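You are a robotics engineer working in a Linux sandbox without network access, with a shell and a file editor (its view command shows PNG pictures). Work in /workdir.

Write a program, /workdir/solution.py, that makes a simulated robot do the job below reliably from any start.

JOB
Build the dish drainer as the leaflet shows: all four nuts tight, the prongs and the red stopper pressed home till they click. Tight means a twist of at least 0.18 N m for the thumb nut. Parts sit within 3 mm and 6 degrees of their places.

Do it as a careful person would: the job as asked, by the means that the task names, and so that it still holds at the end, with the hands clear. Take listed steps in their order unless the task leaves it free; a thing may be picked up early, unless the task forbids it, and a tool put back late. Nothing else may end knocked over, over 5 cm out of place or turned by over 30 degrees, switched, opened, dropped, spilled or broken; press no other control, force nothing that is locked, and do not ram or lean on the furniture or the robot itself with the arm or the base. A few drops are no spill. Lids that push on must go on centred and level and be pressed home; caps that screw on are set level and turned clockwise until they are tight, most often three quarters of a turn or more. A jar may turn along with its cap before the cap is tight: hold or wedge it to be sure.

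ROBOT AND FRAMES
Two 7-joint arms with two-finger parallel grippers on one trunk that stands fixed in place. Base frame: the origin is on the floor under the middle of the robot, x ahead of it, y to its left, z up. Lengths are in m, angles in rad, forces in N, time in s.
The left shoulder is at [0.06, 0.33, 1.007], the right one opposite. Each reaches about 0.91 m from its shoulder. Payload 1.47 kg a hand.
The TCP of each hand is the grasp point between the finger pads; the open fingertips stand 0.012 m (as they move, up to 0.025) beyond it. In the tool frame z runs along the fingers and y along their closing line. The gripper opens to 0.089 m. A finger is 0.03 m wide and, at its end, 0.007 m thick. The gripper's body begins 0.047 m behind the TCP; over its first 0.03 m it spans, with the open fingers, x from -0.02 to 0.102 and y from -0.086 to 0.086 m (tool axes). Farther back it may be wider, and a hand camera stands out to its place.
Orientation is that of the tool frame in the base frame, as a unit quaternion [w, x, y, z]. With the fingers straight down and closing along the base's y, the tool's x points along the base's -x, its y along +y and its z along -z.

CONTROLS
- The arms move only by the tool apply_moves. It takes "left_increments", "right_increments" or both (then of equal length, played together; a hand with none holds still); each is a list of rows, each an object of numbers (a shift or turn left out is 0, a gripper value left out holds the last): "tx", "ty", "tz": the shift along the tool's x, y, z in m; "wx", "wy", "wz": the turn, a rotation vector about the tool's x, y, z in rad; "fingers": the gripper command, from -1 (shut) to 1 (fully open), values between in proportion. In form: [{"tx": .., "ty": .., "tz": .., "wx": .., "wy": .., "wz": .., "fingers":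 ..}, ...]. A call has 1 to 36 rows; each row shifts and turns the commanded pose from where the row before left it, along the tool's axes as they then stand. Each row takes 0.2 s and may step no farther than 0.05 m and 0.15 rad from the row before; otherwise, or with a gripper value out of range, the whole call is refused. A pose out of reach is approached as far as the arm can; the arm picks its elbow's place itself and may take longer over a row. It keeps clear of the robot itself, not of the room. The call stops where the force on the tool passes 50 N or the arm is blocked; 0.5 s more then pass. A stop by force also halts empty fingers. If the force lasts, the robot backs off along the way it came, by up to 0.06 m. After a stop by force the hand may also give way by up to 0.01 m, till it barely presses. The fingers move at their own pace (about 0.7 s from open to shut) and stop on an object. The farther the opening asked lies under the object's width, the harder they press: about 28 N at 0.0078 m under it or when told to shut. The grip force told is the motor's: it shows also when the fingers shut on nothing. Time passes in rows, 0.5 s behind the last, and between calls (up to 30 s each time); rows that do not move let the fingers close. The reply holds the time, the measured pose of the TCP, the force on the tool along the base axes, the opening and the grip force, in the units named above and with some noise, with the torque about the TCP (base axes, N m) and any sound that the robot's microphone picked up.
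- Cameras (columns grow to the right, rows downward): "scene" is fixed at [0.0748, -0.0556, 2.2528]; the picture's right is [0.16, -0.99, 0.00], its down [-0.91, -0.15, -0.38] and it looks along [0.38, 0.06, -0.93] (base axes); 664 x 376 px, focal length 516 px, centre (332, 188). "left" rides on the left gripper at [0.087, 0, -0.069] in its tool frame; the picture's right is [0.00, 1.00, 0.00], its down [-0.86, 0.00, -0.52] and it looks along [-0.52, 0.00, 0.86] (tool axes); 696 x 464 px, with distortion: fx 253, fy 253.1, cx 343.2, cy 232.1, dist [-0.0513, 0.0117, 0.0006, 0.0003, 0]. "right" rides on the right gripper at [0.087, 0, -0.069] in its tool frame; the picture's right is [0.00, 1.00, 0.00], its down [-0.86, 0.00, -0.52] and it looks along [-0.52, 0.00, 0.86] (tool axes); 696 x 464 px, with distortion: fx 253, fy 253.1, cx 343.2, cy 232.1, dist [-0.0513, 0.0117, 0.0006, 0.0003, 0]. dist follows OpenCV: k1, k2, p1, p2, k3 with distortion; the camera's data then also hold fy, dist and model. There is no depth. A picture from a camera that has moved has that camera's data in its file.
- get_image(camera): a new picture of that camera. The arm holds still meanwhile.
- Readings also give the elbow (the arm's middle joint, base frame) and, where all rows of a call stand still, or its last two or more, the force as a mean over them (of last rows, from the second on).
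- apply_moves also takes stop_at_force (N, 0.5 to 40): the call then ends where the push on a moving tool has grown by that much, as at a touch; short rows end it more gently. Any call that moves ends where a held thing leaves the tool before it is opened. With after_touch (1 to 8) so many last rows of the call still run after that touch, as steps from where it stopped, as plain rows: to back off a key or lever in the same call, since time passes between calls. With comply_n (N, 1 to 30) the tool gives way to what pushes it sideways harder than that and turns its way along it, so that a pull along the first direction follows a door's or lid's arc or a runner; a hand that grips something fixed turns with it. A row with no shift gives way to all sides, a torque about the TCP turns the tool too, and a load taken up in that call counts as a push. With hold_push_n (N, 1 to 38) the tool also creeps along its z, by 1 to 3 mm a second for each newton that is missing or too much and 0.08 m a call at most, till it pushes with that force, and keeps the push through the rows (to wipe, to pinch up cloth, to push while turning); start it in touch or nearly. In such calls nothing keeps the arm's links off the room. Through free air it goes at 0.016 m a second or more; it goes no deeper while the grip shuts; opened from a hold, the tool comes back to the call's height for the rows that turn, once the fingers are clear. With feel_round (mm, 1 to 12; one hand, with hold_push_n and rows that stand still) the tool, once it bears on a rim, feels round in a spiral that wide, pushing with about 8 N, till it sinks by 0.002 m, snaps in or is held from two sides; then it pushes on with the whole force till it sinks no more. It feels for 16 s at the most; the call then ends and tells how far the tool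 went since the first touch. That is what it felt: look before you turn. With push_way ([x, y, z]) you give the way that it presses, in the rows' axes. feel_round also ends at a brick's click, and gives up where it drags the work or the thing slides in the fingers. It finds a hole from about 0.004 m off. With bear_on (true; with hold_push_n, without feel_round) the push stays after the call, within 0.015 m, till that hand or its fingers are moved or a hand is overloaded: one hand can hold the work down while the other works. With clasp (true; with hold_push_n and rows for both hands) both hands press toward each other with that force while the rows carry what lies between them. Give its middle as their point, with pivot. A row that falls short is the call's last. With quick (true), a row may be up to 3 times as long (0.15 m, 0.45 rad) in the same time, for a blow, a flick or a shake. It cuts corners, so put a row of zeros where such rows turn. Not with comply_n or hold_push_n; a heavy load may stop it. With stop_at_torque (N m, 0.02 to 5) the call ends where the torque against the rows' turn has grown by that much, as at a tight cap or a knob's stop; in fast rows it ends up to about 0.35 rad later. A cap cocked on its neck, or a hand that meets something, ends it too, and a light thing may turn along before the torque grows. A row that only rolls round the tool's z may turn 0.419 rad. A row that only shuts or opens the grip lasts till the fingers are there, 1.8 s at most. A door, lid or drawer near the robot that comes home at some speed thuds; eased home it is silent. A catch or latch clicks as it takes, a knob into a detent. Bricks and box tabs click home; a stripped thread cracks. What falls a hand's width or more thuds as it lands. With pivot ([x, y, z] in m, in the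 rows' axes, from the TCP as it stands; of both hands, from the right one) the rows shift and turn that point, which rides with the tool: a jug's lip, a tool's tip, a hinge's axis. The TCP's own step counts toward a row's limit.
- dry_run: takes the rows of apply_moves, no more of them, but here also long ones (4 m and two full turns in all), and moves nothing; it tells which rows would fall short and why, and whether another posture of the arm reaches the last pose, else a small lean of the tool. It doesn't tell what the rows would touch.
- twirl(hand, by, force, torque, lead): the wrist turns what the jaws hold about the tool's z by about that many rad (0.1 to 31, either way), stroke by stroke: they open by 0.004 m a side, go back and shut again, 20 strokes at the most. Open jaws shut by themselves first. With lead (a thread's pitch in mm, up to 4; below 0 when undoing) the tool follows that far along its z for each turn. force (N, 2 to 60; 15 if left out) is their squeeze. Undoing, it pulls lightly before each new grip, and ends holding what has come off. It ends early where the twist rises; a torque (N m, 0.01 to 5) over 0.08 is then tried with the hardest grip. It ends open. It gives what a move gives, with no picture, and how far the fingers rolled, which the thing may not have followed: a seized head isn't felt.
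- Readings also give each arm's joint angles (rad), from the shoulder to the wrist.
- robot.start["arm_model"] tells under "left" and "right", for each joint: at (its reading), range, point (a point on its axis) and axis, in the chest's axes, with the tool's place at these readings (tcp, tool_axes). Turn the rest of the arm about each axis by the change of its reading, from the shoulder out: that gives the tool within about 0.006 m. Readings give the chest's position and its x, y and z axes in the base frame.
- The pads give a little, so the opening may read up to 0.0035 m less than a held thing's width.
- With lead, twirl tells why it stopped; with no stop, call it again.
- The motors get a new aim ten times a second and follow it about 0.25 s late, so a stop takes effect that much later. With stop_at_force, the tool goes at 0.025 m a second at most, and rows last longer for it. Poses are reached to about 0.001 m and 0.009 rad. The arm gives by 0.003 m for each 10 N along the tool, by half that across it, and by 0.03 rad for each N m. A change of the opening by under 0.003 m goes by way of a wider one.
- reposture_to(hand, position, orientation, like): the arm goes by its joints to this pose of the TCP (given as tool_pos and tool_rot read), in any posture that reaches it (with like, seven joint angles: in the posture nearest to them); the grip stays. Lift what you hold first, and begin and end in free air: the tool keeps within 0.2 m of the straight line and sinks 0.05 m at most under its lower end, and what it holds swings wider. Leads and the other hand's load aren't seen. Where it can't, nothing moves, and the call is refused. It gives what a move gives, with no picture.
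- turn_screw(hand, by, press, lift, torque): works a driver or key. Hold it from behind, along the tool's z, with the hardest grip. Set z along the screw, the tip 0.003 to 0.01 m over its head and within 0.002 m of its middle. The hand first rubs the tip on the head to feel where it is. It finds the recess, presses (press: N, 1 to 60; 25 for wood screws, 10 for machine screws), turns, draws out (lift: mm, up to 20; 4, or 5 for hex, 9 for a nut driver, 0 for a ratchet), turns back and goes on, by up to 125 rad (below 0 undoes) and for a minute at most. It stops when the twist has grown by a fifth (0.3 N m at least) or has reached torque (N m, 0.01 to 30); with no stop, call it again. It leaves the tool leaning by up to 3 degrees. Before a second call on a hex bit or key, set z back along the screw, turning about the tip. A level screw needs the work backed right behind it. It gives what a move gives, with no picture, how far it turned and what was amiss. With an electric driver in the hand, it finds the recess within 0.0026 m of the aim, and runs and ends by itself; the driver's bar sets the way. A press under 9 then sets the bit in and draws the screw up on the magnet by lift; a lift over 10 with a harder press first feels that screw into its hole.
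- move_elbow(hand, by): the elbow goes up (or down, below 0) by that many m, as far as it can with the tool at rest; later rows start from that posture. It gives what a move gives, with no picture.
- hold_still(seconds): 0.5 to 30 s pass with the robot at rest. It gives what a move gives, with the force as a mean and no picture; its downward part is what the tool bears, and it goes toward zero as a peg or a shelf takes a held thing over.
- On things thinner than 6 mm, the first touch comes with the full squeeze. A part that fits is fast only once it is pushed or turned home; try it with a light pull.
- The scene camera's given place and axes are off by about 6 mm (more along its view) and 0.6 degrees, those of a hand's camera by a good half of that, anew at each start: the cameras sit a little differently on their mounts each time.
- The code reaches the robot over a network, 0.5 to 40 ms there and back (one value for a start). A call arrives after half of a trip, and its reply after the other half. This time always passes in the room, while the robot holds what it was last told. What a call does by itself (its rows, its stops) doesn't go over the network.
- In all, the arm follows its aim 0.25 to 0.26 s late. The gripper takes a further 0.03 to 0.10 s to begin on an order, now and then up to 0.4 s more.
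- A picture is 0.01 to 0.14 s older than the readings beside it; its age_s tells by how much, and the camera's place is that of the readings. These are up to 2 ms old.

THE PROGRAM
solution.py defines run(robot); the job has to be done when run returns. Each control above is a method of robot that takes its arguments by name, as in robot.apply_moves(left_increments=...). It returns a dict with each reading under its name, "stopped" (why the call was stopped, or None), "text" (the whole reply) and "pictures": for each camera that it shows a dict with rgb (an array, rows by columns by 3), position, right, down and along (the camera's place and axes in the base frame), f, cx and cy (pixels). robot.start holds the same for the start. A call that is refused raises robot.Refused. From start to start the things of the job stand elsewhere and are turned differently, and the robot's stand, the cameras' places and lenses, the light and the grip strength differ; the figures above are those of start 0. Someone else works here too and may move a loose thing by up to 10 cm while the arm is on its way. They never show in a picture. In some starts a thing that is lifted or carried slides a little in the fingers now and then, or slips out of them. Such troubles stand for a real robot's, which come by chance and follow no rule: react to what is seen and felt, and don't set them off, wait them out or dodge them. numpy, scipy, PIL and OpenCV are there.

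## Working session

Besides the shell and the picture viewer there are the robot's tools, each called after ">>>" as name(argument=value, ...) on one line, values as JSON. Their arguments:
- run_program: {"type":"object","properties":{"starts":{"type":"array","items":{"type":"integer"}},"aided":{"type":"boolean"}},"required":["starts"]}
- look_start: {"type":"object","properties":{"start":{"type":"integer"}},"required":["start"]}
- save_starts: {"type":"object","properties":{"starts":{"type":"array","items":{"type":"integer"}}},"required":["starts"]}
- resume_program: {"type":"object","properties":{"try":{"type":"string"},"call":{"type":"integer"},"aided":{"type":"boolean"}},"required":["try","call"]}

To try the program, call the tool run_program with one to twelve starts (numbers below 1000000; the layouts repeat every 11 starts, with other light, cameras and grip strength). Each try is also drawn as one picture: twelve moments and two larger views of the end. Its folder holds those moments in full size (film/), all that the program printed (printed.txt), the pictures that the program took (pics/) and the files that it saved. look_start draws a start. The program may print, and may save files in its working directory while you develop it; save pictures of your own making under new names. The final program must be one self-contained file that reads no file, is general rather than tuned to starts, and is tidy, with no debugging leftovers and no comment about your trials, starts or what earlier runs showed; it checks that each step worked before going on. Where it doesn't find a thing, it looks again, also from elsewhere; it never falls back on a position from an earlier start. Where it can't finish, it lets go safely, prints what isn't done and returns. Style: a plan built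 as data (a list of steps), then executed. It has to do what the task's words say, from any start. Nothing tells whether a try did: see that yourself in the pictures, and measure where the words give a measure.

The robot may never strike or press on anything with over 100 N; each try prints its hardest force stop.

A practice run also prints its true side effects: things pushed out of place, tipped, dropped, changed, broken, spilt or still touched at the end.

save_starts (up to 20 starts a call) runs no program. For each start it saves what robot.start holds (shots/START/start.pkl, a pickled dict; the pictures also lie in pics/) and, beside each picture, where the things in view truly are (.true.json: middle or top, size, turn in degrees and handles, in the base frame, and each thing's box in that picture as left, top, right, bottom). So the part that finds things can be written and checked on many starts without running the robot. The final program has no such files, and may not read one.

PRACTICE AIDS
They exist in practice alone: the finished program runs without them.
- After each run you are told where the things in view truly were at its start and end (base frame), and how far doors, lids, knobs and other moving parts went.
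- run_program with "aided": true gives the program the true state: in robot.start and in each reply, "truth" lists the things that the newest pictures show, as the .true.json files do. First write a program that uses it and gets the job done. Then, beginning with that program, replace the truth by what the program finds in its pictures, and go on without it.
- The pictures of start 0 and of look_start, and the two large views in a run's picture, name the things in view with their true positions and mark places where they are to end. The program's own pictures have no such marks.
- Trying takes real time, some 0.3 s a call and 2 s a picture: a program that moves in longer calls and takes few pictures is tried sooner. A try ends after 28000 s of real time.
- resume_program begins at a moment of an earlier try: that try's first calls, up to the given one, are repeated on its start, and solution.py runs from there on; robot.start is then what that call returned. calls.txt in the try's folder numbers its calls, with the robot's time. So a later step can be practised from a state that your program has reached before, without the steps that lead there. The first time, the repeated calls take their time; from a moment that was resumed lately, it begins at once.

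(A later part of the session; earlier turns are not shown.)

```bash
cd /workdir && cat src/f_arm.py src/g_plan.py
```

```text
# ---------------------------------------------------------------------------- arms

WRIST_BEHIND, WRIST_ASIDE = 0.247, 0.076
WRIST_NEAREST, WRIST_FARTHEST = 0.175, 0.638
ROLL_LIMIT = 2.5


class Trouble(Exception):
    """A step went wrong in a way that a fresh attempt may mend."""


class Arm:
    """One arm with its gripper and camera. aim is the commanded pose, tool the measured one."""

    def __init__(self, robot, side):
        self.robot, self.side, self.reply = robot, side, robot.start
        self.sign = 1 if side == "left" else -1
        self.shoulder = np.add(robot.start["chest position"], robot.start["arm_model"][side]["point"][0])
        self.rest = tool_pose([0.33, 0.36 * self.sign, TABLE + 0.33], -0.3 * self.sign)
        self.aim = self.tool
        self.camera = Camera()
        self.sounds = ""

    def read(self, name):
        return np.array(self.reply[f"{self.side}_{name}"])

    @property
    def tool(self):
        return pose(self.read("tool_pos"), Rotation.from_quat(np.roll(self.read("tool_rot"), -1)).as_rotvec())

    @property
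    def opening(self):
        return float(self.read("width"))

    @property
    def clicked(self):
        return "snap" in self.sounds or "click" in self.sounds

    def look(self):
        return View(self.robot.get_image(camera=self.side)["pictures"][self.side], self.camera, self.opening)

    def bearing(self, tool):
        """The direction from the shoulder to the wrist."""
        x, y, _ = tool[:3, 3] - WRIST_BEHIND * tool[:3, 2] - self.shoulder
        return np.arctan2(y, x)

    def stretch(self, tool):
        """The distance from the shoulder to the wrist's middle joint."""
        line = tool[:3, 3] - WRIST_BEHIND * tool[:3, 2] - self.shoulder
        along = line @ tool[:3, 2]
        return np.hypot(along, norm(line - along * tool[:3, 2]) - WRIST_ASIDE)

    def roll(self, tool):
        """About how far the last joint stands from its middle."""
        x, y, _ = (tool[:3, 3] - self.shoulder) @ tool[:3, :3]
        return np.arctan2(y, x)

    def reaches(self, tool):
        return (WRIST_NEAREST < self.stretch(tool) < WRIST_FARTHEST and abs(self.roll(tool)) < ROLL_LIMIT
                and self.sign * (tool[1, 3] + 0.1 * tool[1, 0]) > -0.12 - 0.25 * tool[0, 3])

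    def between(self, start, goal, step=0.045):
        """Poses a row apart that lead to goal without winding up the wrist or passing close by the shoulder."""
        ends = []
        for tool in (start, goal):
            yaw, pitch, bank = Rotation.from_matrix(tool[:3, :3] * [1, -1, -1]).as_euler("ZYX")
            bearing = self.bearing(tool)
            ends.append(np.r_[tool[:3, 3] - self.shoulder, bearing + wrap(yaw - bearing), pitch, bank])
        change = ends[1] - ends[0]
        count = int(max(norm(change[:3]) / step, np.abs(change[3:]).sum() / 0.14)) + 1
        nearest = min(norm(ends[0][:2]), norm(ends[1][:2]), 0.28)
        poses = []
        for state in np.linspace(*ends, count + 1)[1:]:
            state[0] = max(state[0], np.sqrt(max(nearest ** 2 - state[1] ** 2, 0)))
            poses.append(tool_pose(state[:3] + self.shoulder, state[3], -state[4]) @ pose(rotvec=(state[5], 0, 0)))
        longest = norm(np.diff([tool[:3, 3] for tool in [start] + poses], axis=0)).max()
        return poses if longest < 0.049 else self.between(start, goal, 0.8 * step)

    def send(self, rows, **options):
        """Plays rows and tells whether they were stopped."""
        self.reply = self.robot.apply_moves(**{f"{self.side}_increments": rows}, **options)
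        self.sounds += str(self.reply.get("heard", ""))
        if self.reply["stopped"] or "hold_push_n" in options or "out of reach" in self.reply["text"]:
            self.aim = self.tool
        return bool(self.reply["stopped"])

    def follow(self, poses, opening=None, **options):
        for first in range(0, len(poses), 36):
            rows = []
            for goal in poses[first:first + 36]:
                change, self.aim = inverse(self.aim) @ goal, goal
                values = np.r_[change[:3, 3], rotvec_of(change)].round(7).tolist()
                rows.append(dict(zip(("tx", "ty", "tz", "wx", "wy", "wz"), values)))
            if opening is not None:
                rows[0].update(fingers_row(opening))
            if self.send(rows, **options) or "out of reach" in self.reply["text"]:
                return True
        return False

    def go(self, *goals, opening=None, step=0.045):
        """Moves through free air."""
        poses = [self.aim]
        for goal in goals:
            poses += self.between(poses[-1], goal, step)
        if self.follow(poses[1:] + poses[-1:], opening) and norm(difference(goals[-1], self.tool)[:3]) > 4 * MM:
            raise Trouble(f"the {self.side} arm fell short: {self.reply['stopped'] or 'out of reach'}")

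    def settle(self, goal, heights=(5 * MM, 2.5 * MM, 0.0)):
        """Comes down on goal in small steps, each of which takes out most of the remaining error."""
        for height in heights:
            error = difference(shift(z=height) @ goal, self.tool) * [0.8, 0.8, 1, 0.8, 0.8, 0.8]
            self.follow(self.between(self.aim, nudged(self.aim, error)))

    def feel(self, goal, force, step=2 * MM):
        """Moves slowly toward goal and tells whether something pushed back on the way."""
        return self.follow(self.between(self.aim, goal, step), stop_at_force=force)

    def twist(self, angle, step=0.4, **options):
        """Rolls the tool clockwise about its own axis and tells whether that was stopped."""
        count = int(abs(angle) / step) + 1
        return self.follow([self.aim @ spin(angle * (row + 1) / count) for row in range(count)], **options)

    def grip(self, opening):
        self.send([fingers_row(opening)])

    def untwist(self):
        """Brings the elbow back into the plane of the arm if it has wandered far from there."""
        joints, tool = self.read("joint angles"), self.tool
        if max(abs(joints[2]), abs(joints[4])) < 1.5 and abs(joints[6]) < 2.95:
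            return
        like = [-self.sign * self.bearing(tool), 0.0, 0.0, 1.8, 0.0, 1.3, self.sign * self.roll(tool)]
        try:
            self.reply = self.robot.reposture_to(hand=self.side, position=self.read("tool_pos").tolist(),
                                                 orientation=self.read("tool_rot").tolist(),
                                                 like=[float(angle) for angle in like])
        except self.robot.Refused:
            return
        self.aim = self.tool


def fingers_row(opening):
    return {"fingers": float(np.clip(2 * opening / FULLY_OPEN - 1, -1, 1))}


# ---------------------------------------------------------------------------- choosing grips and ways

CARRY_HEIGHT = TABLE + 0.125
RELEASE_GAP = 5 * MM
FLUTE = np.pi / 6
Carry = namedtuple("Carry", "cost arm thing grip opening target")


def lattice(corners, spacing):
    """Points on the faces of a block whose corners are ordered as box() orders them."""
    block = corners.reshape(2, 2, 2, 3)
    for axis in range(3):
        count = int(norm(np.diff(block, axis=axis)).max() / spacing) + 2
        block = np.linspace(block.take(0, axis), block.take(1, axis), count, axis=axis)
    surface = np.ones(block.shape[:3], bool)
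    surface[1:-1, 1:-1, 1:-1] = False
    return block[surface]


@lru_cache(maxsize=64)
def gripper_points(opening):
    """Points on the fingers, the gripper's body, the camera and the wrist, in tool axes."""
    fingers = finger_blocks(opening)
    body = [box((-38, 38), (-66, 66), (-150, -58)) * MM, box((38, 120), (-25, 25), (-110, -54)) * MM]
    return np.vstack([lattice(block, 4 * MM) for block in fingers[:2]]
                     + [lattice(block, 9 * MM) for block in fingers[2:] + body]
                     + [lattice(box((-50, 50), (-50, 50), (-300, -150)) * MM, 30 * MM)])


def raised(tool, points):
    """The tool's pose, lifted until these points on it pass over everything that stands on the table."""
    return shift(z=max(0.0, CARRY_HEIGHT - apply(tool, points)[:, 2].min())) @ tool


def backed_off(tool, height):
    """The tool's pose, lifted by height in the plane of the finger pads."""
    way = UP - tool[2, 1] * tool[:3, 1]
    return shift(*height * way / way[2]) @ tool


def best_turn(world, obstacles, arm, kind, frame, grip, opening):
    """Of the turns that leave a part at frame looking the same, the one that suits the grip best, and its cost."""
    best = np.inf, None
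    for turn in np.arange(0, 2 * np.pi - 0.01, kind.period or np.pi / 12):
        tool = frame @ spin(turn) @ grip
        if tool[2, 2] < -0.3 and abs(tool[2, 1]) < 0.6 and arm.reaches(tool) \
                and arm.reaches(shift(z=CARRY_HEIGHT - frame[2, 3]) @ tool):
            room = world.room(obstacles, apply(tool, gripper_points(opening)))
            cost = (np.inf, 8, 3, 1, 0.3, 0)[room] + 0.1 * arm.roll(tool) ** 2 + 30 * max(arm.stretch(tool) - 0.6, 0)
            best = min(best, (cost, spin(turn)), key=lambda option: option[0])
    return best


def plan_carry(world, arms, thing, target, obstacles=None):
    """The easiest way for one arm to take a thing to target, or None. grip is the tool's pose in the thing's frame."""
    kind, best = thing.kind, None
    obstacles = world.obstacles([thing]) if obstacles is None else obstacles
    for effort, gap, *shape in sorted((2.5 * abs(lean) + 0.4 * bool(offset) + 30 * abs(offset) + 1.5 * tight,
                                       kind.gap * (1 - 0.5 * tight), lean, bank, offset)
                                      for lean, bank, offset, tight in product(kind.leans, kind.banks, kind.offsets, (0, 1))):
        for arm in arms:
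            if best and effort > best.cost:
                return best
            grip = kind.grip(*shape)
            taking, take = best_turn(world, obstacles, arm, kind, thing.frame, grip, kind.width + 2 * gap)
            if take is None:
                continue
            leaving, leave = best_turn(world, obstacles, arm, kind, target, grip, kind.width + 2 * RELEASE_GAP)
            if leave is not None and (best is None or effort + taking + leaving < best.cost):
                best = Carry(effort + taking + leaving, arm, thing, take @ grip, kind.width + 2 * gap,
                             target @ leave @ inverse(take))
    return best


def free_places(world, thing, near, keep_out=()):
    """Poses where a thing can stand with room around it, the nearest to the given point first."""
    heights = world.heights([thing])
    taken = ((heights > world.floor + 1 * MM) | (world.table == 0)).astype(np.uint8)
    for corners in keep_out:
        world.paint(taken, corners, 1)
    room = cv2.distanceTransform(1 - taken, cv2.DIST_L2, 3) * world.grid.cell
    spots = box(np.arange(0.25, 0.8, 0.02), np.arange(-0.5, 0.5, 0.02), [TABLE])
    places = []
    for spot in spots[np.argsort(norm(spots[:, :2] - near[:2]))]:
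        for yaw in (0, np.pi / 2) if thing.kind.period else (0,):
            place = upright((*spot[:2], world.floor_at(spot)), yaw)
            spare = world.grid.read(room, apply(place, thing.kind.inside)).min()
            if spare > 30 * MM and all(norm(spot - other[:3, 3]) > 0.05 for other in places):
                places.append(place)
    return places


def plan_strokes(world, arm, nut):
    """The widest range of yaws, in whole flutes, through which the arm can turn a nut: where it starts, and its size."""
    obstacles, points = world.obstacles([nut]), gripper_points(NUT.width + 2 * RELEASE_GAP)
    centre = nut.position + (4.5 * MM + fingertip(NUT.width)) * UP
    best, run = (0.0, 0), 0
    for yaw in arm.bearing(tool_pose(centre, 0)) + FLUTE * np.arange(-4.5, 5):
        tool = tool_pose(centre, yaw)
        free = arm.reaches(shift(z=0.04) @ tool) and world.room(obstacles, apply(tool, points)) >= 4
        run = run + 1 if free else 0
        if run - 1 > best[1]:
            best = yaw, run - 1
    return tool_pose(centre, best[0]), best[1] * FLUTE


def plan_drag(world, arms):
    """Where the base has to stand so that an upright hand reaches every stud and rail, as far as there is room."""
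    spots = np.array([(x, y, 0.11) for x, y in np.vstack([BASE.studs, BASE.studs.reshape(2, 2, 2).mean(1)])])
    frame, rim = world.base.frame, BASE.edges[0]
    for _ in range(30):
        if all(any(arm.stretch(tool_pose(spot, 0)) < WRIST_FARTHEST - 6 * MM for arm in arms)
               for spot in apply(frame, spots)):
            break
        nearer = shift(x=-5 * MM) @ frame
        if world.grid.read(world.ground, apply(nearer, rim)).max() > TABLE + 1 * MM \
                or not world.grid.read(world.table, apply(nearer, 0.78 * rim)).all():
            break
        frame = nearer
    return frame


def plan_rim_grip(world, arms, goal, opening):
    """An arm, and a grip on the base's near rim in the base's frame, that can slide the base to goal."""
    obstacles, options = world.obstacles(), []
    out = min(circle(4), key=lambda side: world.base.frame[0, :3] @ side)
    for offset in np.arange(-0.09, 0.1, 0.015):
        point = out * (np.r_[BASE.half, 0] - 1.5 * MM) + offset * np.cross(UP, out) + (11 * MM + fingertip(0.004)) * UP
        for side in (-1, 1):
            grip = tool_pose(point, np.arctan2(out[1], out[0]) + side * np.pi / 2)
            room = world.room(obstacles, apply(world.base.frame @ grip, gripper_points(opening)))
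            options += [(10 * abs(offset) - room, arm, grip) for arm in arms if room
                        and all(arm.reaches(shift(z=0.11) @ frame @ grip) for frame in (world.base.frame, goal))]
    if not options:
        raise Trouble("no hand can get at the base's rim")
    return min(options, key=lambda option: option[0])[1:]
```

```bash
cd /workdir && cat src/h_job.py
```

```text
# ---------------------------------------------------------------------------- the work

SURVEY = [(0.38, 0.36, 0.0, 0.35), (0.52, 0.34, 1.5, 0.45), (0.64, 0.33, 0.0, 0.5), (0.55, 0.22, -1.5, 0.2)]
SIDES = [(-1.5, 0.1), (-0.5, 0.6), (0.5, 0.2), (1.5, 0.4)]
PECKS = np.vstack([np.zeros((2, 3)), 1.5 * MM * circle(6), 3 * MM * circle(10)])
TOUCH_FORCE, WEDGE_TORQUE = 4, 0.18
SEATING_TORQUE, TIGHT_TORQUES = 0.1, (0.25, 0.3)


class Builder:
    """Carries out the steps. load is the thing in hand, and hold its pose in the tool's frame."""

    def __init__(self, robot):
        self.arms = [Arm(robot, "left"), Arm(robot, "right")]
        self.world = World()
        self.busy, self.load, self.hold = None, None, None

    # ------------------------------------------------------------------------ moving

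    def bulk(self, arm):
        """Points on the hand and on what it holds, in tool axes."""
        points = gripper_points(round(arm.opening, 2))
        return points if self.load is None else np.vstack([points, apply(self.hold, np.vstack(self.load.kind.pieces))])

    def rise(self, arm):
        lift = raised(arm.aim, self.bulk(arm))[2, 3] - arm.aim[2, 3]
        if lift > 3 * MM:
            arm.go(shift(z=lift) @ arm.aim if self.load else backed_off(arm.aim, lift))

    def travel(self, arm, goal, opening=None):
        """Goes up and across to above goal, round the leaflet if need be, once the other arm is out of the way."""
        if self.busy not in (arm, None):
            self.travel(self.busy, self.busy.rest)
        self.busy = arm
        points = self.bulk(arm) if opening is None else np.vstack([self.bulk(arm), gripper_points(opening)])
        start, end, obstacles = raised(arm.aim, points), raised(goal, points), self.world.obstacles([self.load])
        for back in np.arange(0, 0.4, 0.05):
            limit = max(start[0, 3], end[0, 3]) - back
            stops = [start] + [shift(x=limit - tool[0, 3]) @ tool for tool in (start, end) if tool[0, 3] > limit] + [end]
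            way = [tool for pair in zip(stops, stops[1:]) for tool in arm.between(*pair)]
            rooms = [self.world.room(obstacles, apply(tool, points)) for tool in way]
            if min(rooms) >= min(rooms[0], rooms[-1]):
                break
        arm.go(*stops, opening=opening)
        arm.untwist()

    def withdraw(self):
        if self.busy:
            self.travel(self.busy, self.busy.rest)
        self.busy = None

    # ------------------------------------------------------------------------ looking

    def look_over_table(self, arm):
        views = []
        for x, y, yaw, lean in SURVEY:
            self.travel(arm, tool_pose((x, y * arm.sign, TABLE + 0.33), yaw * arm.sign, lean), FULLY_OPEN)
            views.append(arm.look())
        return views

    def look_around(self, arm, point, distance=0.3):
        """Pictures of a point from several sides, each from as near as the arm can safely get."""
        obstacles, views = self.world.obstacles(), []
        for turn, lean in SIDES:
            tool = tool_pose(point, arm.bearing(tool_pose(point, 0)) + turn * arm.sign, lean)
            tool = tool @ shift(*-apply(CAMERA_IN_TOOL, (0, -0.25 * distance, distance)))
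            retreat = (arm.rest[:3, 3] - tool[:3, 3]) / 12
            for _ in range(12):
                if arm.reaches(tool) and self.world.room(obstacles, apply(tool, gripper_points(FULLY_OPEN))) == 5:
                    self.travel(arm, tool, FULLY_OPEN)
                    views.append(arm.look())
                    break
                tool = shift(*retreat) @ tool
        return views

    def find_base(self, views, cameras=()):
        """Searches the views for the base, and calibrates the given cameras on it."""
        options = []
        for thing in sweep(BASE, np.eye(4), views, WORK_AREA, TABLE, 4):
            for camera in cameras:
                camera.mount = np.eye(4)
            fit(thing, views, reaches=(8, 8, 6, 6, 4, 3, 2), cameras=cameras)
            options.append((thing, [camera.mount for camera in cameras]))
        base, mounts = max(options, key=lambda option: option[0].match, default=(None, []))
        if base is None or base.match < BASE.least_match:
            raise Trouble("the base wasn't found")
        for camera, mount in zip(cameras, mounts):
            camera.mount = mount
        self.world.base = base
        self.world.move_base(base.frame)

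    def check_base(self, view):
        """Follows the base if it has shifted a little, and tells whether it shows where it should."""
        world = self.world
        hidden_by = [thing for thing in world.parts if thing.seat is not None or thing is self.load]
        for spread, reaches in ((0.4, (4, 3, 2, 2)), (2, (16, 14, 12, 10, 8, 6, 4, 3, 2, 2))):
            base = fit(Thing(BASE, world.base.frame), [view], spread * BASE.spread, None, reaches, hidden_by)
            if base.match > BASE.least_match:
                world.move_base(base.frame)
                return True
        return False

    def check_load(self, arm, view):
        """Measures how the load sits in the fingers."""
        thing, tool = self.load, arm.tool
        if arm.opening < thing.kind.width - 3.5 * MM:
            raise Trouble(f"the {thing.kind.name} slipped out of the fingers")
        thing.frame = tool @ self.hold
        fit(thing, [view], thing.kind.play, tool @ shift(z=0.012), (6, 4, 3, 2, 2))
        self.hold = inverse(tool) @ thing.frame

    # ------------------------------------------------------------------------ taking and putting

    def relocate(self, arm, thing, view):
        """Makes sure that a loose thing is still where it was, and looks for it if it isn't."""
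        world, before = self.world, thing.position.copy()
        sighting = fit(Thing(thing.kind, thing.frame), [view], 0.4 * thing.kind.spread)
        if sighting.match > thing.kind.least_match:
            thing.adopt(sighting)
            return
        world.parts.remove(thing)
        world.update(self.look_around(arm, before), around(before, 0.25))
        raise Trouble(f"the {thing.kind.name} isn't where it was")

    def pick_up(self, carry):
        """Comes down on a thing in two stages, making sure at each that it is still there, and grips it."""
        arm, thing, world = carry.arm, carry.thing, self.world
        planned, points = thing.position.copy(), gripper_points(carry.opening)
        self.travel(arm, backed_off(thing.frame @ carry.grip, 30 * MM), carry.opening)
        view = arm.look()
        world.update([view], around(planned, 0.13))
        self.relocate(arm, thing, view)
        tool = thing.frame @ carry.grip
        if norm(thing.position - planned) > 8 * MM or not world.room(world.obstacles([thing]), apply(tool, points)):
            raise Trouble(f"the {thing.kind.name} isn't where it was")
        over = np.vstack(thing.pieces)[:, 2].max() + 8 * MM - apply(tool, points)[:, 2].min()
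        arm.go(backed_off(tool, over))
        self.relocate(arm, thing, arm.look())
        tool = thing.frame @ carry.grip
        arm.settle(backed_off(tool, over - 4 * MM), [0])
        if arm.feel(backed_off(arm.aim, tool[2, 3] - arm.tool[2, 3]), TOUCH_FORCE + 1, 4 * MM) \
                and arm.tool[2, 3] > tool[2, 3] + 3 * MM:
            for finger in finger_blocks(carry.opening)[:2]:
                world.note_bump(apply(arm.tool, finger[:4]))
            raise Trouble(f"the fingers met something beside the {thing.kind.name}")
        arm.grip(0.0)
        if abs(arm.opening - thing.kind.width) > 3.5 * MM:
            arm.grip(carry.opening)
            raise Trouble(f"the fingers missed the {thing.kind.name}")
        self.load, self.hold, self.origin = thing, inverse(arm.tool) @ thing.frame, thing.frame
        self.hold[1, 3] -= (self.hold @ carry.grip)[1, 3]
        arm.go(shift(z=25 * MM) @ arm.aim, step=10 * MM)

    def let_go(self, arm):
        self.load.frame = arm.tool @ self.hold
        arm.grip(self.load.kind.width + 2 * RELEASE_GAP)
        self.load = None
        self.rise(arm)

    def set_down(self, arm, place):
        tool = place @ inverse(self.hold)
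        self.travel(arm, tool)
        self.check_load(arm, arm.look())
        tool = place @ inverse(self.hold)
        arm.go(shift(z=12 * MM) @ tool)
        arm.feel(shift(z=-8 * MM) @ tool, TOUCH_FORCE)
        self.let_go(arm)

    def move_aside(self, thing, near, keep_out=(), onward=None):
        """Stands a thing on a free place, if it can; given onward, on one from which an arm can take it there."""
        world = self.world
        obstacles = world.obstacles([thing])
        for place in free_places(world, thing, near, keep_out)[:25]:
            carry = plan_carry(world, self.arms, thing, place, obstacles)
            if carry and (onward is None or plan_carry(world, self.arms, Thing(thing.kind, place), onward, obstacles)):
                self.pick_up(carry)
                self.set_down(carry.arm, carry.target)
                return True
        return False

    def make_way(self, thing, target):
        """Moves a neighbour that keeps the hands from a thing, or else brings the thing within the other arm's reach."""
        world = self.world
        for other in world.parts:
            if other.seat is None and other.kind is not HOOP and 0 < norm(other.position - thing.position) < 0.2 \
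                    and plan_carry(world, self.arms, thing, target, world.obstacles([thing, other])):
                return self.move_aside(other, other.position, [thing.position + 0.16 * circle(12)])
        return thing.kind is not HOOP and self.move_aside(thing, world.base.position - (0.2, 0, 0), onward=target)

    def choose(self, kind, seat):
        """Plans to bring the handiest loose part of a kind to a seat; finds one or makes way for one if need be."""
        world = self.world
        if not world.loose(kind):
            world.update([view for arm in self.arms for view in self.look_over_table(arm)], WORK_AREA)
        if not world.loose(kind):
            world.update([view for arm in self.arms for view in self.look_around(arm, world.base.position)], WORK_AREA)
        if not world.loose(kind):
            raise Trouble(f"no loose {kind.name} was found")
        target = world.base.frame @ seat
        for _ in range(3):
            carries = [plan_carry(world, self.arms, thing, target) for thing in world.loose(kind)]
            if any(carries):
                return min(filter(None, carries), key=lambda carry: carry.cost)
            if not any(self.make_way(thing, target) for thing in world.loose(kind)):
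                break
        raise Trouble(f"no hand can bring a {kind.name} to its place")

    def insert(self, arm, seat):
        """Lines the load up over its seat by sight and lowers it by touch; tries close by if it meets the edge."""
        kind, world = self.load.kind, self.world
        mount = Thing(SOCKETS, world.base.frame)

        def goal(height):
            return mount.frame @ shift(z=height) @ seat @ inverse(self.hold)

        def height():
            return (inverse(mount.frame @ seat) @ arm.tool @ self.hold)[2, 3]

        def line_up():
            view = arm.look()
            self.check_load(arm, view)
            found = self.check_base(view)
            mount.frame = world.base.frame
            if kind is HOOP:
                fit(mount, [view], reaches=(3, 2, 2), hidden_by=[thing for thing in world.parts if thing.kind is HOOP])
            return found

        self.travel(arm, goal(0))
        if not line_up():
            raise Trouble("the base isn't where it was")
        arm.sounds = ""
        for number, offset in enumerate(PECKS):
            if number % 4 == 1 or number == 0:
                arm.go(goal(kind.entry + 11 * MM))
                line_up()
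            arm.settle(shift(*offset) @ goal(kind.entry + 3 * MM))
            if not arm.feel(shift(z=-height() - 8 * MM) @ arm.aim, TOUCH_FORCE):
                raise Trouble(f"the {kind.name} met nothing at its place")
            for force in kind.presses:
                if height() < kind.entry - 2.5 * MM and (height() > kind.slack or kind.clicks and not arm.clicked):
                    arm.feel(shift(z=-height() - 10 * MM) @ arm.aim, force, 1.5 * MM)
            if arm.clicked if kind.clicks else height() < kind.slack:
                return
        raise Trouble(f"the {kind.name} wouldn't go into its place")

    def wedge(self, arm):
        """Turns a seated hoop until its legs bear on opposite sides of their wide holes, so that it can't lean."""
        centre = shift(*(arm.tool @ self.hold)[:3, 3])
        arm.follow([centre @ spin(angle) @ inverse(centre) @ arm.aim for angle in np.arange(1, 13) * 0.005],
                   stop_at_torque=WEDGE_TORQUE)

    # ------------------------------------------------------------------------ the steps

    def survey(self):
        """Looks the table over with both hands, calibrates their cameras on the base and finds the parts."""
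        world, views = self.world, []
        cameras = [arm.camera for arm in self.arms]
        for arm in self.arms:
            inward = spin(-arm.sign * max(arm.sign * arm.bearing(arm.aim) + 0.1, 0))
            ahead = shift(*arm.shoulder) @ inward @ shift(*-arm.shoulder) @ arm.aim
            arm.go(shift(z=arm.rest[2, 3] - ahead[2, 3]) @ ahead, arm.rest, opening=FULLY_OPEN)
        for arm in self.arms:
            views += self.look_over_table(arm)
            balance_colours(arm.camera, views[-len(SURVEY):])
        self.find_base(views, cameras)
        leaflets = [fit(thing, views) for thing in sweep(LEAFLET, np.eye(4), views, WORK_AREA, TABLE, 2)]
        world.leaflet = max(leaflets, key=lambda thing: thing.match, default=None)
        if world.leaflet is None or world.leaflet.match < LEAFLET.least_match:
            raise Trouble("the leaflet wasn't found")
        for arm in self.arms[::-1]:
            views += self.look_around(arm, world.base.position)
        fit(world.base, views, reaches=(4, 3, 3, 2, 2, 2), cameras=cameras)
        for kinds in ([RAIL], PARTS):
            world.parts = []
            world.update(views, WORK_AREA, kinds)
            world.map_table(views)

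    def draw_near(self):
        """Slides the base nearer by its rim if its far studs are out of an upright hand's reach."""
        world = self.world
        goal = Thing(BASE, plan_drag(world, self.arms))
        if norm(goal.position - world.base.position) < 4 * MM:
            return
        for thing in list(world.parts):
            if max(cv2.pointPolygonTest(goal.footprint, corner.tolist(), True) for corner in thing.footprint) > -0.02:
                if not self.move_aside(thing, thing.position, [goal.footprint]):
                    raise Trouble(f"a {thing.kind.name} is in the base's way")
        opening = 22 * MM
        arm, grip = plan_rim_grip(world, self.arms, goal.frame, opening)
        self.travel(arm, world.base.frame @ grip, opening)
        if not self.check_base(arm.look()):
            raise Trouble("the base isn't where it was")
        arm.go(shift(z=20 * MM) @ world.base.frame @ grip)
        if arm.feel(world.base.frame @ grip, TOUCH_FORCE + 1, 4 * MM):
            raise Trouble("the fingers met something beside the base's rim")
        arm.grip(0.0)
        arm.feel(shift(*goal.position - world.base.position) @ arm.aim, 15, 5 * MM)
        world.move_base(shift(*(arm.tool[:2, 3] - (world.base.frame @ grip)[:2, 3])) @ world.base.frame)
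        arm.grip(opening)
        self.rise(arm)
        if not self.check_base(arm.look()) or norm(goal.position - world.base.position) > 8 * MM:
            raise Trouble("the base didn't follow the hand")

    def fit_part(self, kind, seat):
        """Brings a part to its seat."""
        world = self.world
        carry = self.choose(kind, seat)
        turned_seat = inverse(world.base.frame) @ carry.target
        self.pick_up(carry)
        self.insert(carry.arm, turned_seat)
        if kind is HOOP:
            self.wedge(carry.arm)
        carry.thing.seat = seat
        self.let_go(carry.arm)
        self.confirm(carry.thing, carry.arm.look())

    def confirm(self, thing, view):
        self.check_base(view)
        fit(Thing(thing.kind, thing.frame), [view], np.array([0.3 * MM, 0.3 * MM, 5 * MM, 0.02, 0.02, 0]))

    def tighten(self, seat):
        """Runs a nut down stroke by stroke until it bears each of the test torques."""
        world, opening = self.world, NUT.width + 2 * RELEASE_GAP
        nut = world.seated(seat)
        if nut is None:
            raise Trouble("there is no nut on the stud")
        arm = max(self.arms, key=lambda arm: plan_strokes(world, arm, nut)[1] + 0.6 * (arm is self.busy))
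        start, stroke = plan_strokes(world, arm, nut)
        if not stroke:
            raise Trouble("no hand has room to turn the nut")
        grip = inverse(nut.frame) @ start
        self.travel(arm, start, opening)
        if not self.check_base(arm.look()):
            raise Trouble("the base isn't where it was")
        arm.go(shift(z=28 * MM) @ nut.frame @ grip)
        arm.settle(nut.frame @ grip, np.array([22, 12, 6, 3, 0]) * MM)
        start, turned, tests = arm.aim, 0.0, None
        while tests != []:
            arm.grip(0.0)
            if abs(arm.opening - NUT.width) > 3.5 * MM or turned > 20 * np.pi:
                raise Trouble("the nut doesn't run down its stud")
            before = arm.roll(arm.tool)
            if tests is None:
                tests = list(TIGHT_TORQUES) if arm.twist(stroke, stop_at_torque=SEATING_TORQUE) else None
            else:
                tests = tests[1:] if arm.twist(min(stroke, 2 * FLUTE), 0.04, stop_at_torque=tests[0]) else None
            angle = before - arm.roll(arm.tool)
            turned += angle
            arm.grip(opening)
            if tests != []:
                arm.twist(-angle)
                arm.go(start)
        self.rise(arm)
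        self.confirm(nut, arm.look())

    def recover(self):
        """Frees the busy hand after a trouble, and finds the base and what lies around the hand anew."""
        arm, world = self.busy, self.world
        self.rise(arm)
        if self.load:
            thing = self.load
            if arm.opening > thing.kind.width - 3.5 * MM:
                self.set_down(arm, self.origin)
                return
            self.load = None
            world.parts.remove(thing)
            for point in (self.origin[:3, 3], np.r_[arm.tool[:2, 3], TABLE]):
                world.update(self.look_around(arm, point), around(point, 0.3))


Step = namedtuple("Step", "label action arguments")


def assembly_plan():
    """The leaflet's steps; a seat is a part's pose in the base's frame."""
    rails = BASE.studs.reshape(2, 2, 2).mean(1)
    rail_top = BASE.post_top + RAIL.height
    steps = [Step("finding the parts", Builder.survey, ()), Step("bringing the base within reach", Builder.draw_near, ())]

    def add(kind, places, height, yaw=0.0):
        for number, place in enumerate(places, 1):
            seat = upright((*place, height), yaw)
            steps.append(Step(f"fitting {kind.name} {number} of {len(places)}", Builder.fit_part, (kind, seat)))
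            if kind is NUT:
                steps.append(Step(f"tightening nut {number} of {len(places)}", Builder.tighten, (seat,)))

    add(RAIL, rails, BASE.post_top)
    add(NUT, BASE.studs, rail_top)
    add(HOOP, [rails.mean(0) + (hole, 0) for hole in RAIL.holes], rail_top - HOOP.entry, np.pi / 2)
    add(STOPPER, [BASE.drain], BASE.drain_top - STOPPER.entry)
    add(GREEN_CUP, BASE.rings[:1], BASE.floor)
    add(PINK_CUP, BASE.rings[1:], BASE.floor)
    add(PRONG, BASE.pegs, BASE.floor)
    return steps


def run(robot):
    builder = Builder(robot)
    for step in assembly_plan():
        for _ in range(4):
            try:
                step.action(builder, *step.arguments)
                break
            except Trouble as trouble:
                print(f"{step.label}: {trouble}")
                builder.recover()
        else:
            print(f"Not done: {step.label}")
```

```bash
cd /workdir && cat dev/harness.py dev/goon.py dev/env.py dev/lg.sh dev/ed.py dev/mkresume.py dev/t9.py dev/mont.py; ls runs | tail -30
```

```text
# ---- dev harness
import time as _time, traceback as _tb, pickle as _pk
np.set_printoptions(precision=1,suppress=True,linewidth=220)
_LOG=open('log.txt','w'); _T0=_time.time()
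import builtins as _bi
def log(*a): _bi.print(*a,file=_LOG,flush=True)
class _Spy:
    def __init__(s,r): s.r=r; s.start=r.start; s.Refused=r.Refused; s.n=0; s.truth=r.start.get('truth')
    def __getattr__(s,name):
        f=getattr(s.r,name)
        def g(**k):
            try: r=f(**k)
            except s.r.Refused as e:
                log('   REFUSED',name,e); raise
            s.n+=1
            if r.get('truth'): s.truth=r['truth']
            if name=='get_image': log('   #%d pic'%s.n,k['camera']); r['pictures'][k['camera']]['n']=s.n; return r
            if name=='dry_run': return r
            side=k.get('hand') or ('left' if 'left_increments' in k else 'right')
            ex={a:v for a,v in r.items() if not a.startswith(('left_','right_','chest','stop')) and a not in('text','time','truth','pictures') and 'allow' not in a}
            o={a:v for a,v in k.items() if 'incre' not in a and a!='hand'}
            log('   #%d'%s.n,side[0],name[:5],len(k.get(side+'_increments',())),'t',r['time'],np.array(r[side+'_tool_pos'])*1000,'F',r[side+'_force'],'Tz',r[side+'_wrist_torque'][2],'w %.1f'%(r[side+'_width']*1000),r[side+'_finger_force'],'j',np.array(r[side+'_joint angles'])[[0,2,4,6]],o or '',('STOP '+r['stopped'][:110]) if r['stopped'] else '',ex or '')
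            return r
        return g
_run=run
def run(robot):
    global SPY
    SPY=_Spy(robot)
    try: _run(SPY)
    except Exception: log(_tb.format_exc()); print('CRASH',_tb.format_exc()[-300:])
    log('real',_time.time()-_T0)

def print(*a): log('PRINT',*a); _bi.print(*a)
import sys as _sys
_fit=fit
def _draw(v,t,hid):
    m=cv2.resize(np.clip(v.rgb*1.25,0,255).astype(np.uint8),None,fx=2,fy=2,interpolation=cv2.INTER_CUBIC); c=v.clear(hid)
    for ch,P,N in t.kind.outlines(v,t.frame):
        uv=v.project(P); f,s,ok=find_edges(v.rgb@np.float32(ch),c,uv,N,2)
        for (a,b),g,o in zip((uv+.5)*2-.5,(s>6)&(abs(f)<1),ok):
            if o: cv2.circle(m,(int(round(a)),int(round(b))),1,(0,255,0) if g else (255,0,255),-1)
    cv2.imwrite('d%04d_%s.jpg'%(SPY.n,t.kind.name[:4].strip()),m[...,::-1])
def fit(thing,views,*a,**k):
    f0=thing.frame.copy(); r=_fit(thing,views,*a,**k); who=_sys._getframe(1).f_code.co_name
    if who not in ('spot','<listcomp>'):
        ref=views[0].tool if 'load' in who else np.eye(4)
        log('  fit',who,thing.kind.name,'m%.2f'%thing.match,difference(inverse(ref)@thing.frame,inverse(ref)@f0)*1000,thing.position*1000)
        if len(views)==1 and (thing.kind is not BASE or thing.match<0.6): _draw(views[0],thing,())
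    return r
def _wrap(cls,name,after=None):
    f=getattr(cls,name)
    def g(self,*a,**k):
        if cls is Builder: log('>',name,*[(x.thing.kind.name,x.arm.side,x.thing.position*1000,'cost %.1f lean %.2f'%(x.cost,np.arcsin(x.grip[2,0]))) if isinstance(x,Carry) else x.name for x in a if isinstance(x,(Carry,Kind))])
        r=f(self,*a,**k)
        if after: after(self,r,*a)
        return r
    setattr(cls,name,g)
def _state(B,r,*a):
    W=B.world
    if SPY.truth: log('  truth',[(t['name'][-5:],(apply(inverse(W.base.frame),t['centre'])*1000).round().astype(int).tolist(),round(t['yaw']-np.degrees(yaw_of(W.base.frame))),t['tilt']) for t in SPY.truth if 'centre' in t and a and norm(apply(inverse(W.base.frame),t['centre'])[:2]-a[-1][:2,3])<0.012])
    _pk.dump(dict(maps=(W.table,W.floor,W.ground) if not a else None,base=W.base.frame,leaflet=W.leaflet.frame,parts=[(PARTS.index(t.kind),t.frame,t.seat,t.match) for t in W.parts],cams=[(x.camera.mount,x.camera.balance) for x in B.arms],busy=B.busy and B.busy.side),open('s%04d.pkl'%SPY.n,'wb'))
for _n in ('survey','draw_near','fit_part','tighten'): _wrap(Builder,_n,_state)
for _n in ('pick_up','set_down','insert','recover','look_around','look_over_table'): _wrap(Builder,_n)
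_wrap(World,'spot',lambda W,r,kind,*a: log('  spot',kind.name,*['%s s%.2f m%.2f'%(t.position*1000,t.score,t.match) for t in r]))

_NAMES={'rail':'rail','hoop':'hoop','nut':'nut','green cup':'cup','pink cup':'cup','prong':'prong','stopper':'stopper'}
def _inhand(B,r,arm,*a):
    t=B.load; c=apply(t.frame,[0,0,t.kind.height/2])
    ts=[x for x in SPY.truth or [] if _NAMES[t.kind.name] in x['name'] and 'centre' in x and norm(c-x['centre'])<0.05]
    if ts: log('  inhand',t.kind.name,'err(tool)',(np.array(ts[0]['centre'])-c)@arm.tool[:3,:3]*1000,'tilt',ts[0]['tilt'],'est %.1f'%np.degrees(tilt_of(t.frame)))
_cl=Builder.check_load
def _g(B,arm,*a):
    r=_cl(B,arm,*a); _inhand(B,r,arm); return r
Builder.check_load=_g

def _run(robot):
    B=Builder(robot); bad=0
    for step in assembly_plan():
        for n in range(4):
            try:
                step.action(B,*step.arguments); break
            except Trouble as trouble:
                print(f"#{robot.n} {step.label}: {trouble}")
                if 'no loose' in str(trouble) or 'no nut' in str(trouble): n=3; break
                try: B.recover()
                except Trouble as t: print('recover',t); B.recover()
        if n==3:
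            print('Not done',step.label); bad+=1
            if 'rail' in step.label or 'finding' in step.label or bad>3: return
    B.withdraw()
    robot.get_image(camera='scene'); W=B.world
    log('  FINAL',[(t['name'][-4:],(apply(inverse(W.base.frame),t['centre'])*1000).round().astype(int).tolist(),t['tilt']) for t in SPY.truth or [] if 'centre' in t])
import glob,json,os,sys,time,pickle
sys.path.insert(0,'/workdir/dev')
from pk import mont
for _f in sorted(glob.glob('/workdir/src/*.py')): exec(compile(open(_f).read(),_f,'exec'))
np.set_printoptions(precision=2,suppress=True,linewidth=200)
def picture(f):
    p=json.load(open(f[:-4]+'.json')); p['rgb']=cv2.imread(f)[...,::-1].copy(); return p
def survey_views(st,cams=None):
    if cams is None:
        cams={}
        for h in('left','right'):
            c=Camera(); c.mount,c.balance=pickle.load(open('/workdir/dev/cal9.pkl','rb'))[st,h]; cams[h]=c
    return {h:[View(picture(f),cams[h],0.0887) for f in sorted(glob.glob(f'/workdir/runs/009_start{st}/pics/*_{h}.png'))[1:]] for h in cams}
def draw(v,things,sc=1,crop=None,half=60):
    m=cv2.resize(np.clip(v.rgb*1.25,0,255).astype(np.uint8),None,fx=sc,fy=sc,interpolation=cv2.INTER_CUBIC)
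    for t in things:
        for ch,P,N in t.kind.outlines(v,t.frame):
            uv=v.project(P); f,s,ok=find_edges(v.rgb@np.float32(ch),v.clear(),uv,N,2)
            for (a,b),g,o in zip((uv+.5)*sc-.5,(s>6)&(abs(f)<1),ok):
                if o: cv2.circle(m,(int(round(a)),int(round(b))),int(sc>=2),(0,255,0) if g else (255,0,255),-1)
    if crop is not None:
        c=v.project(np.array(crop))*sc; m=cv2.getRectSubPix(m,(int(2*half*sc),)*2,(float(round(c[0]))+.5,float(round(c[1]))+.5))
    return m
import lay
def true_base(st):
    t=[t for t in lay.things(st%11) if t['name']=='drainer base'][0]; return upright([*t['centre'][:2],TABLE],np.radians(t['yaw']))
def run_views(run,n=8):
    cams={h:Camera() for h in('left','right')}
    fs=[f for f in sorted(glob.glob(f'/workdir/runs/{run}/pics/*.png'),key=lambda f:int(os.path.basename(f).split('_')[0])) if 'scene' not in f and '/000_' not in f][:n]
    vs=[View(picture(f),cams['left' if 'left' in f else 'right'],0.0887) for f in fs]
    for c in cams.values(): balance_colours(c,[v for v in vs[:8] if v.camera is c])
    return vs,list(cams.values())
def builder(st=0):
    class R: start=pickle.load(open(f'/workdir/shots/{st%11}/start.pkl','rb'))
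    return Builder(R)
#!/bin/bash
# lg.sh run from to : compact log lines between two calls
awk -v a=$2 -v b=$3 '/^   #/{n=substr($1,2)+0} n>=a&&n<=b' /workdir/runs/$1/log.txt | grep -v ' pic ' | sed -E "s/ apply / /; s/ t [0-9.]+ / /; s/ j \[[^]]*\]//; s/stopped in row ([0-9]+) \([a-z]+ hand\): the force on the tool changed by as much as was asked.*(measured one|short of it|back)[^{]*/r\1 /; s/stopped in row ([0-9]+) \([a-z]+ hand\): the (force|torque) (on the tool changed|grew)[^{]*/r\1 /; s/stopped in row ([0-9]+) \([a-z]+ hand\):/r\1/; s/; the commanded[^{]*//; s/'stop_at_//; s/ +/ /g" | cut -c1-${4:-170}
def sub(path,old,new,count=1):
    path='/workdir/'+path; s=open(path).read()
    assert s.count(old)>=1,('missing',path,old[:70])
    assert count==0 or s.count(old)==count,('ambiguous',path,old[:70],s.count(old))
    open(path,'w').write(s.replace(old,new))
def between(path,start,end,new):
    path='/workdir/'+path; s=open(path).read()
    assert s.count(start)==1,('start',path,start,s.count(start))
    i=s.index(start); j=s.index(end,i+1) if end else len(s)
    open(path,'w').write(s[:i]+new+s[j:])
import sys,glob,pickle,base64,zlib
run,call=sys.argv[1],int(sys.argv[2])
fs=sorted(glob.glob(f'/workdir/runs/{run}/s[0-9]*.pkl'))
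S=pickle.load(open([f for f in fs if int(f[-8:-4])<=call][-1],'rb'))
if S['maps'] is None: S['maps']=[pickle.load(open(f,'rb')) for f in fs[:2]][0]['maps']
print('\n_STATE=%r\n_FIRST=%d'%(base64.b64encode(zlib.compress(pickle.dumps(S))).decode(),call))
print('''
def restore(robot):
    import base64,zlib
    S=_pk.loads(zlib.decompress(base64.b64decode(_STATE))); robot.n=_FIRST
    B=Builder(robot); W=B.world
    W.table,W.floor,W.ground=S['maps']; W.base=Thing(BASE,S['base']); W.leaflet=Thing(LEAFLET,S['leaflet'])
    plan=assembly_plan(); seats=[s.arguments[-1] for s in plan if s.arguments]
    for k,f,seat,m in S['parts']:
        t=Thing(PARTS[k],f); t.match=m; t.seat=None if seat is None else min(seats,key=lambda s:norm(s[:3,3]-seat[:3,3])); W.parts.append(t)
    for a,(m,b) in zip(B.arms,S['cams']):
        a.camera.mount,a.camera.balance=m,b
        if a.side==S['busy']: B.busy=a
    return B,plan
''')
from env import *
p=json.load(open('runs/014_start130/pics/000_scene.json'))
def ray(u,v): return np.array(p['along'])+np.array(p['right'])*(u-p['cx'])/p['f']+np.array(p['down'])*(v-p['cy'])/p['f']
o=np.array(p['position']); d=ray(590/.9,157/.9); m=o+d*(-0.62-o[1])/d[1]; print('mount',m)
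for uv in((559,150),(562,190)):
    d=ray(uv[0]/.9,uv[1]/.9); print('rail',(o+d*(m[2]-o[2])/d[2]).round(3).tolist())
S=pickle.load(open('shots/10/start.pkl','rb'))
class R: start=S
A=Arm(R,'right'); M=S['arm_model']['right']; P=np.add(M['point'],S['chest position']); AX=np.array(M['axis'])
T0=np.eye(4); T0[:3,:3]=np.array(M['tool_axes']).T; T0[:3,3]=np.add(M['tcp'],S['chest position'])
def fk(q):
    T=np.eye(4); Ts=[]
    for p_,a,d in zip(P,AX,q-np.array(M['at'])):
        T=T@pose(p_,a*d)@shift(*-p_); Ts.append(T)
    pts=np.array([apply(t,p_) for t,p_ in zip(Ts,P)]); ax=np.array([t[:3,:3]@a for t,a in zip(Ts,AX)])
    return pts,ax,T@T0
def ik(q,goal,n=5,W=np.ones(7)):
    for _ in range(n):
        pts,ax,T=fk(q); J=np.c_[np.cross(ax,T[:3,3]-pts),ax].T
        q=q+W*(np.linalg.pinv(J*W)@difference(goal,T))
    return q
if __name__=='__main__':
    q=ik(np.array([0.4,-0.5,-0.4,2.4,-0.2,1.3,0]),A.rest,20,np.r_[0,np.ones(6)]); print(q); cur=A.rest
    for x,y,yaw,lean in SURVEY:
        g=tool_pose((x,-y,1.07),-yaw,lean)
        for t in A.between(cur,g): q=ik(q,t)
        cur=g; print(q,fk(q)[0][3])
    for t in A.between(cur,A.rest): q=ik(q,t)
    print(q)
    q=ik(np.array([1.0,-0.5,-0.6,2.4,-0.5,1.3,0.5]),tool_pose((0.372,-0.2915,1.051),0.1,0.05),20,np.r_[0,np.ones(6)]); pts,ax,T=fk(q); print(q); print(pts,ax[3])
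import sys,cv2,numpy as np
# mont.py out cols scale file[:x0,y0,x1,y1] ...
out,cols,sc=sys.argv[1],int(sys.argv[2]),float(sys.argv[3])
ims=[]
for a in sys.argv[4:]:
    f,*c=a.split(':'); m=cv2.imread(f)
    if c:
        x0,y0,x1,y1=map(int,c[0].split(',')); m=m[y0:y1,x0:x1]
    m=cv2.resize(m,None,fx=sc,fy=sc,interpolation=cv2.INTER_CUBIC if sc>1 else cv2.INTER_AREA)
    cv2.putText(m,f.split('/')[-1][:-4],(3,14),0,0.5,(0,255,255),1)
    ims.append(m)
H=max(m.shape[0] for m in ims);W=max(m.shape[1] for m in ims)
rows=(len(ims)+cols-1)//cols
o=np.zeros((rows*H,cols*W,3),np.uint8)
for i,m in enumerate(ims): o[i//cols*H:i//cols*H+m.shape[0],i%cols*W:i%cols*W+m.shape[1]]=m
cv2.imwrite(out,o)
008_start40
008_start7
009_start110
009_start111
009_start112
009_start113
009_start114
009_start115
009_start116
009_start117
009_start118
009_start119
009_start120
010_start122
010_start129
011_start122
011_start129
012_start122
013_start122
014_start130
014_start131
014_start132
014_start133
014_start134
014_start135
014_start136
014_start137
014_start138
014_start139
014_start140
```

View /workdir/start0/pics/000_scene.png

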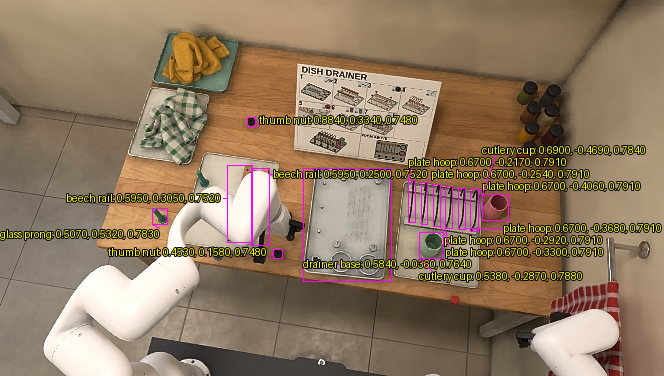

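```bash
cd /workdir && for r in 133 136 138; do echo == $r; grep -n -B3 'inhand nut' runs/014_start$r/log.txt | grep -E 'pic|inhand' | sed -E 's/^[0-9]+[-:] +//' | paste - - ; done; ls runs/014_start136/pics | head -80 | tr '\n' ' '
```

```text
== 133
#109 pic left	inhand nut err(tool) [-0.1 -0.  -1.2] tilt 2 est 0.2
#111 pic left	inhand nut err(tool) [ 0.2 -0.3 -1. ] tilt 2 est 0.2
#186 pic left	inhand nut err(tool) [ 0.9 -0.6 -0.1] tilt 0 est 0.4
#188 pic left	inhand nut err(tool) [ 1.1 -0.3 -1.6] tilt 1 est 0.2
#194 pic left	inhand nut err(tool) [ 1.2 -0.  -1.2] tilt 1 est 0.2
#272 pic left	inhand nut err(tool) [ 0.3  0.4 -0.7] tilt 2 est 0.5
#274 pic left	inhand nut err(tool) [ 0.2 -0.7  0.1] tilt 2 est 0.5
#280 pic left	inhand nut err(tool) [ 0.3 -0.5 -0.3] tilt 1 est 0.5
#355 pic left	inhand nut err(tool) [ 1.4 -0.4 -1.2] tilt 4 est 0.2
#357 pic left	inhand nut err(tool) [ 3.2 -0.1 -1.8] tilt 4 est 0.2
== 136
#117 pic left	inhand nut err(tool) [-0.4 -0.8 -1.1] tilt 9 est 0.2
#119 pic left	inhand nut err(tool) [ 0.1 -0.7 -1.1] tilt 9 est 0.2
#194 pic left	inhand nut err(tool) [ 1.   0.4 -1.4] tilt 2 est 0.0
#196 pic left	inhand nut err(tool) [ 2.6 -0.3 -2.8] tilt 2 est 0.2
#280 pic left	inhand nut err(tool) [-6.8 -0.5 -2.5] tilt 1 est 0.1
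#282 pic left	inhand nut err(tool) [-6.1  0.  -3. ] tilt 1 est 0.1
#341 pic left	inhand nut err(tool) [-0.8  0.1 -0.1] tilt 1 est 0.1
#343 pic left	inhand nut err(tool) [-1.6  0.4 -0.5] tilt 1 est 0.1
#357 pic left	inhand nut err(tool) [-1.  -0.2  0.2] tilt 1 est 0.0
#359 pic left	inhand nut err(tool) [-1.5  0.4  0. ] tilt 1 est 0.2
#373 pic left	inhand nut err(tool) [-1.7  0.3 -0.4] tilt 2 est 0.4
#375 pic left	inhand nut err(tool) [-1.5 -0.3 -0.6] tilt 2 est 0.4
#389 pic left	inhand nut err(tool) [-1.2 -0.4 -0.4] tilt 0 est 0.2
#391 pic left	inhand nut err(tool) [-1.3 -0.1  0.5] tilt 0 est 0.3
== 138
#122 pic left	inhand nut err(tool) [-1.4 -0.6 -0.5] tilt 0 est 0.2
#124 pic left	inhand nut err(tool) [-1.  -0.  -0.6] tilt 0 est 0.1
#199 pic left	inhand nut err(tool) [ 0.3  0.  -1.4] tilt 1 est 0.2
#201 pic left	inhand nut err(tool) [ 1.3 -0.6 -1.8] tilt 1 est 0.2
#278 pic left	inhand nut err(tool) [-0.8 -0.6 -0.4] tilt 1 est 0.3
#280 pic left	inhand nut err(tool) [-1.4  0.1  0.1] tilt 1 est 0.2
#286 pic left	inhand nut err(tool) [-0.8 -0.1 -0.8] tilt 1 est 0.3
#361 pic left	inhand nut err(tool) [-0.7 -0.4 -0.5] tilt 0 est 0.3
#363 pic left	inhand nut err(tool) [-0.9 -0.8  0.3] tilt 0 est 0.3
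#369 pic left	inhand nut err(tool) [-1.2 -0.5 -0.2] tilt 1 est 0.4
000_left.json 000_left.png 000_right.json 000_right.png 000_scene.json 000_scene.png 006_left.json 006_left.png 009_left.json 009_left.png 011_left.json 011_left.png 014_left.json 014_left.png 019_right.json 019_right.png 021_right.json 021_right.png 024_right.json 024_right.png 026_right.json 026_right.png 029_right.json 029_right.png 031_right.json 031_right.png 034_right.json 034_right.png 036_right.json 036_right.png 040_left.json 040_left.png 043_left.json 043_left.png 045_left.json 045_left.png 048_left.json 048_left.png 052_right.json 052_right.png 054_right.json 054_right.png 062_right.json 062_right.png 071_left.json 071_left.png 079_left.json 079_left.png 081_left.json 081_left.png 084_left.json 084_left.png 091_left.json 091_left.png 093_left.json 093_left.png 101_left.json 101_left.png 103_left.json 103_left.png 106_left.json 106_left.png 112_left.json 112_left.png 115_left.json 115_left.png 121_left.json 121_left.png 130_left.json 130_left.png 132_left.json 132_left.png 135_left.json 135_left.png 141_left.json 141_left.png 143_left.json 143_left.png 151_left.json 151_left.png 
```

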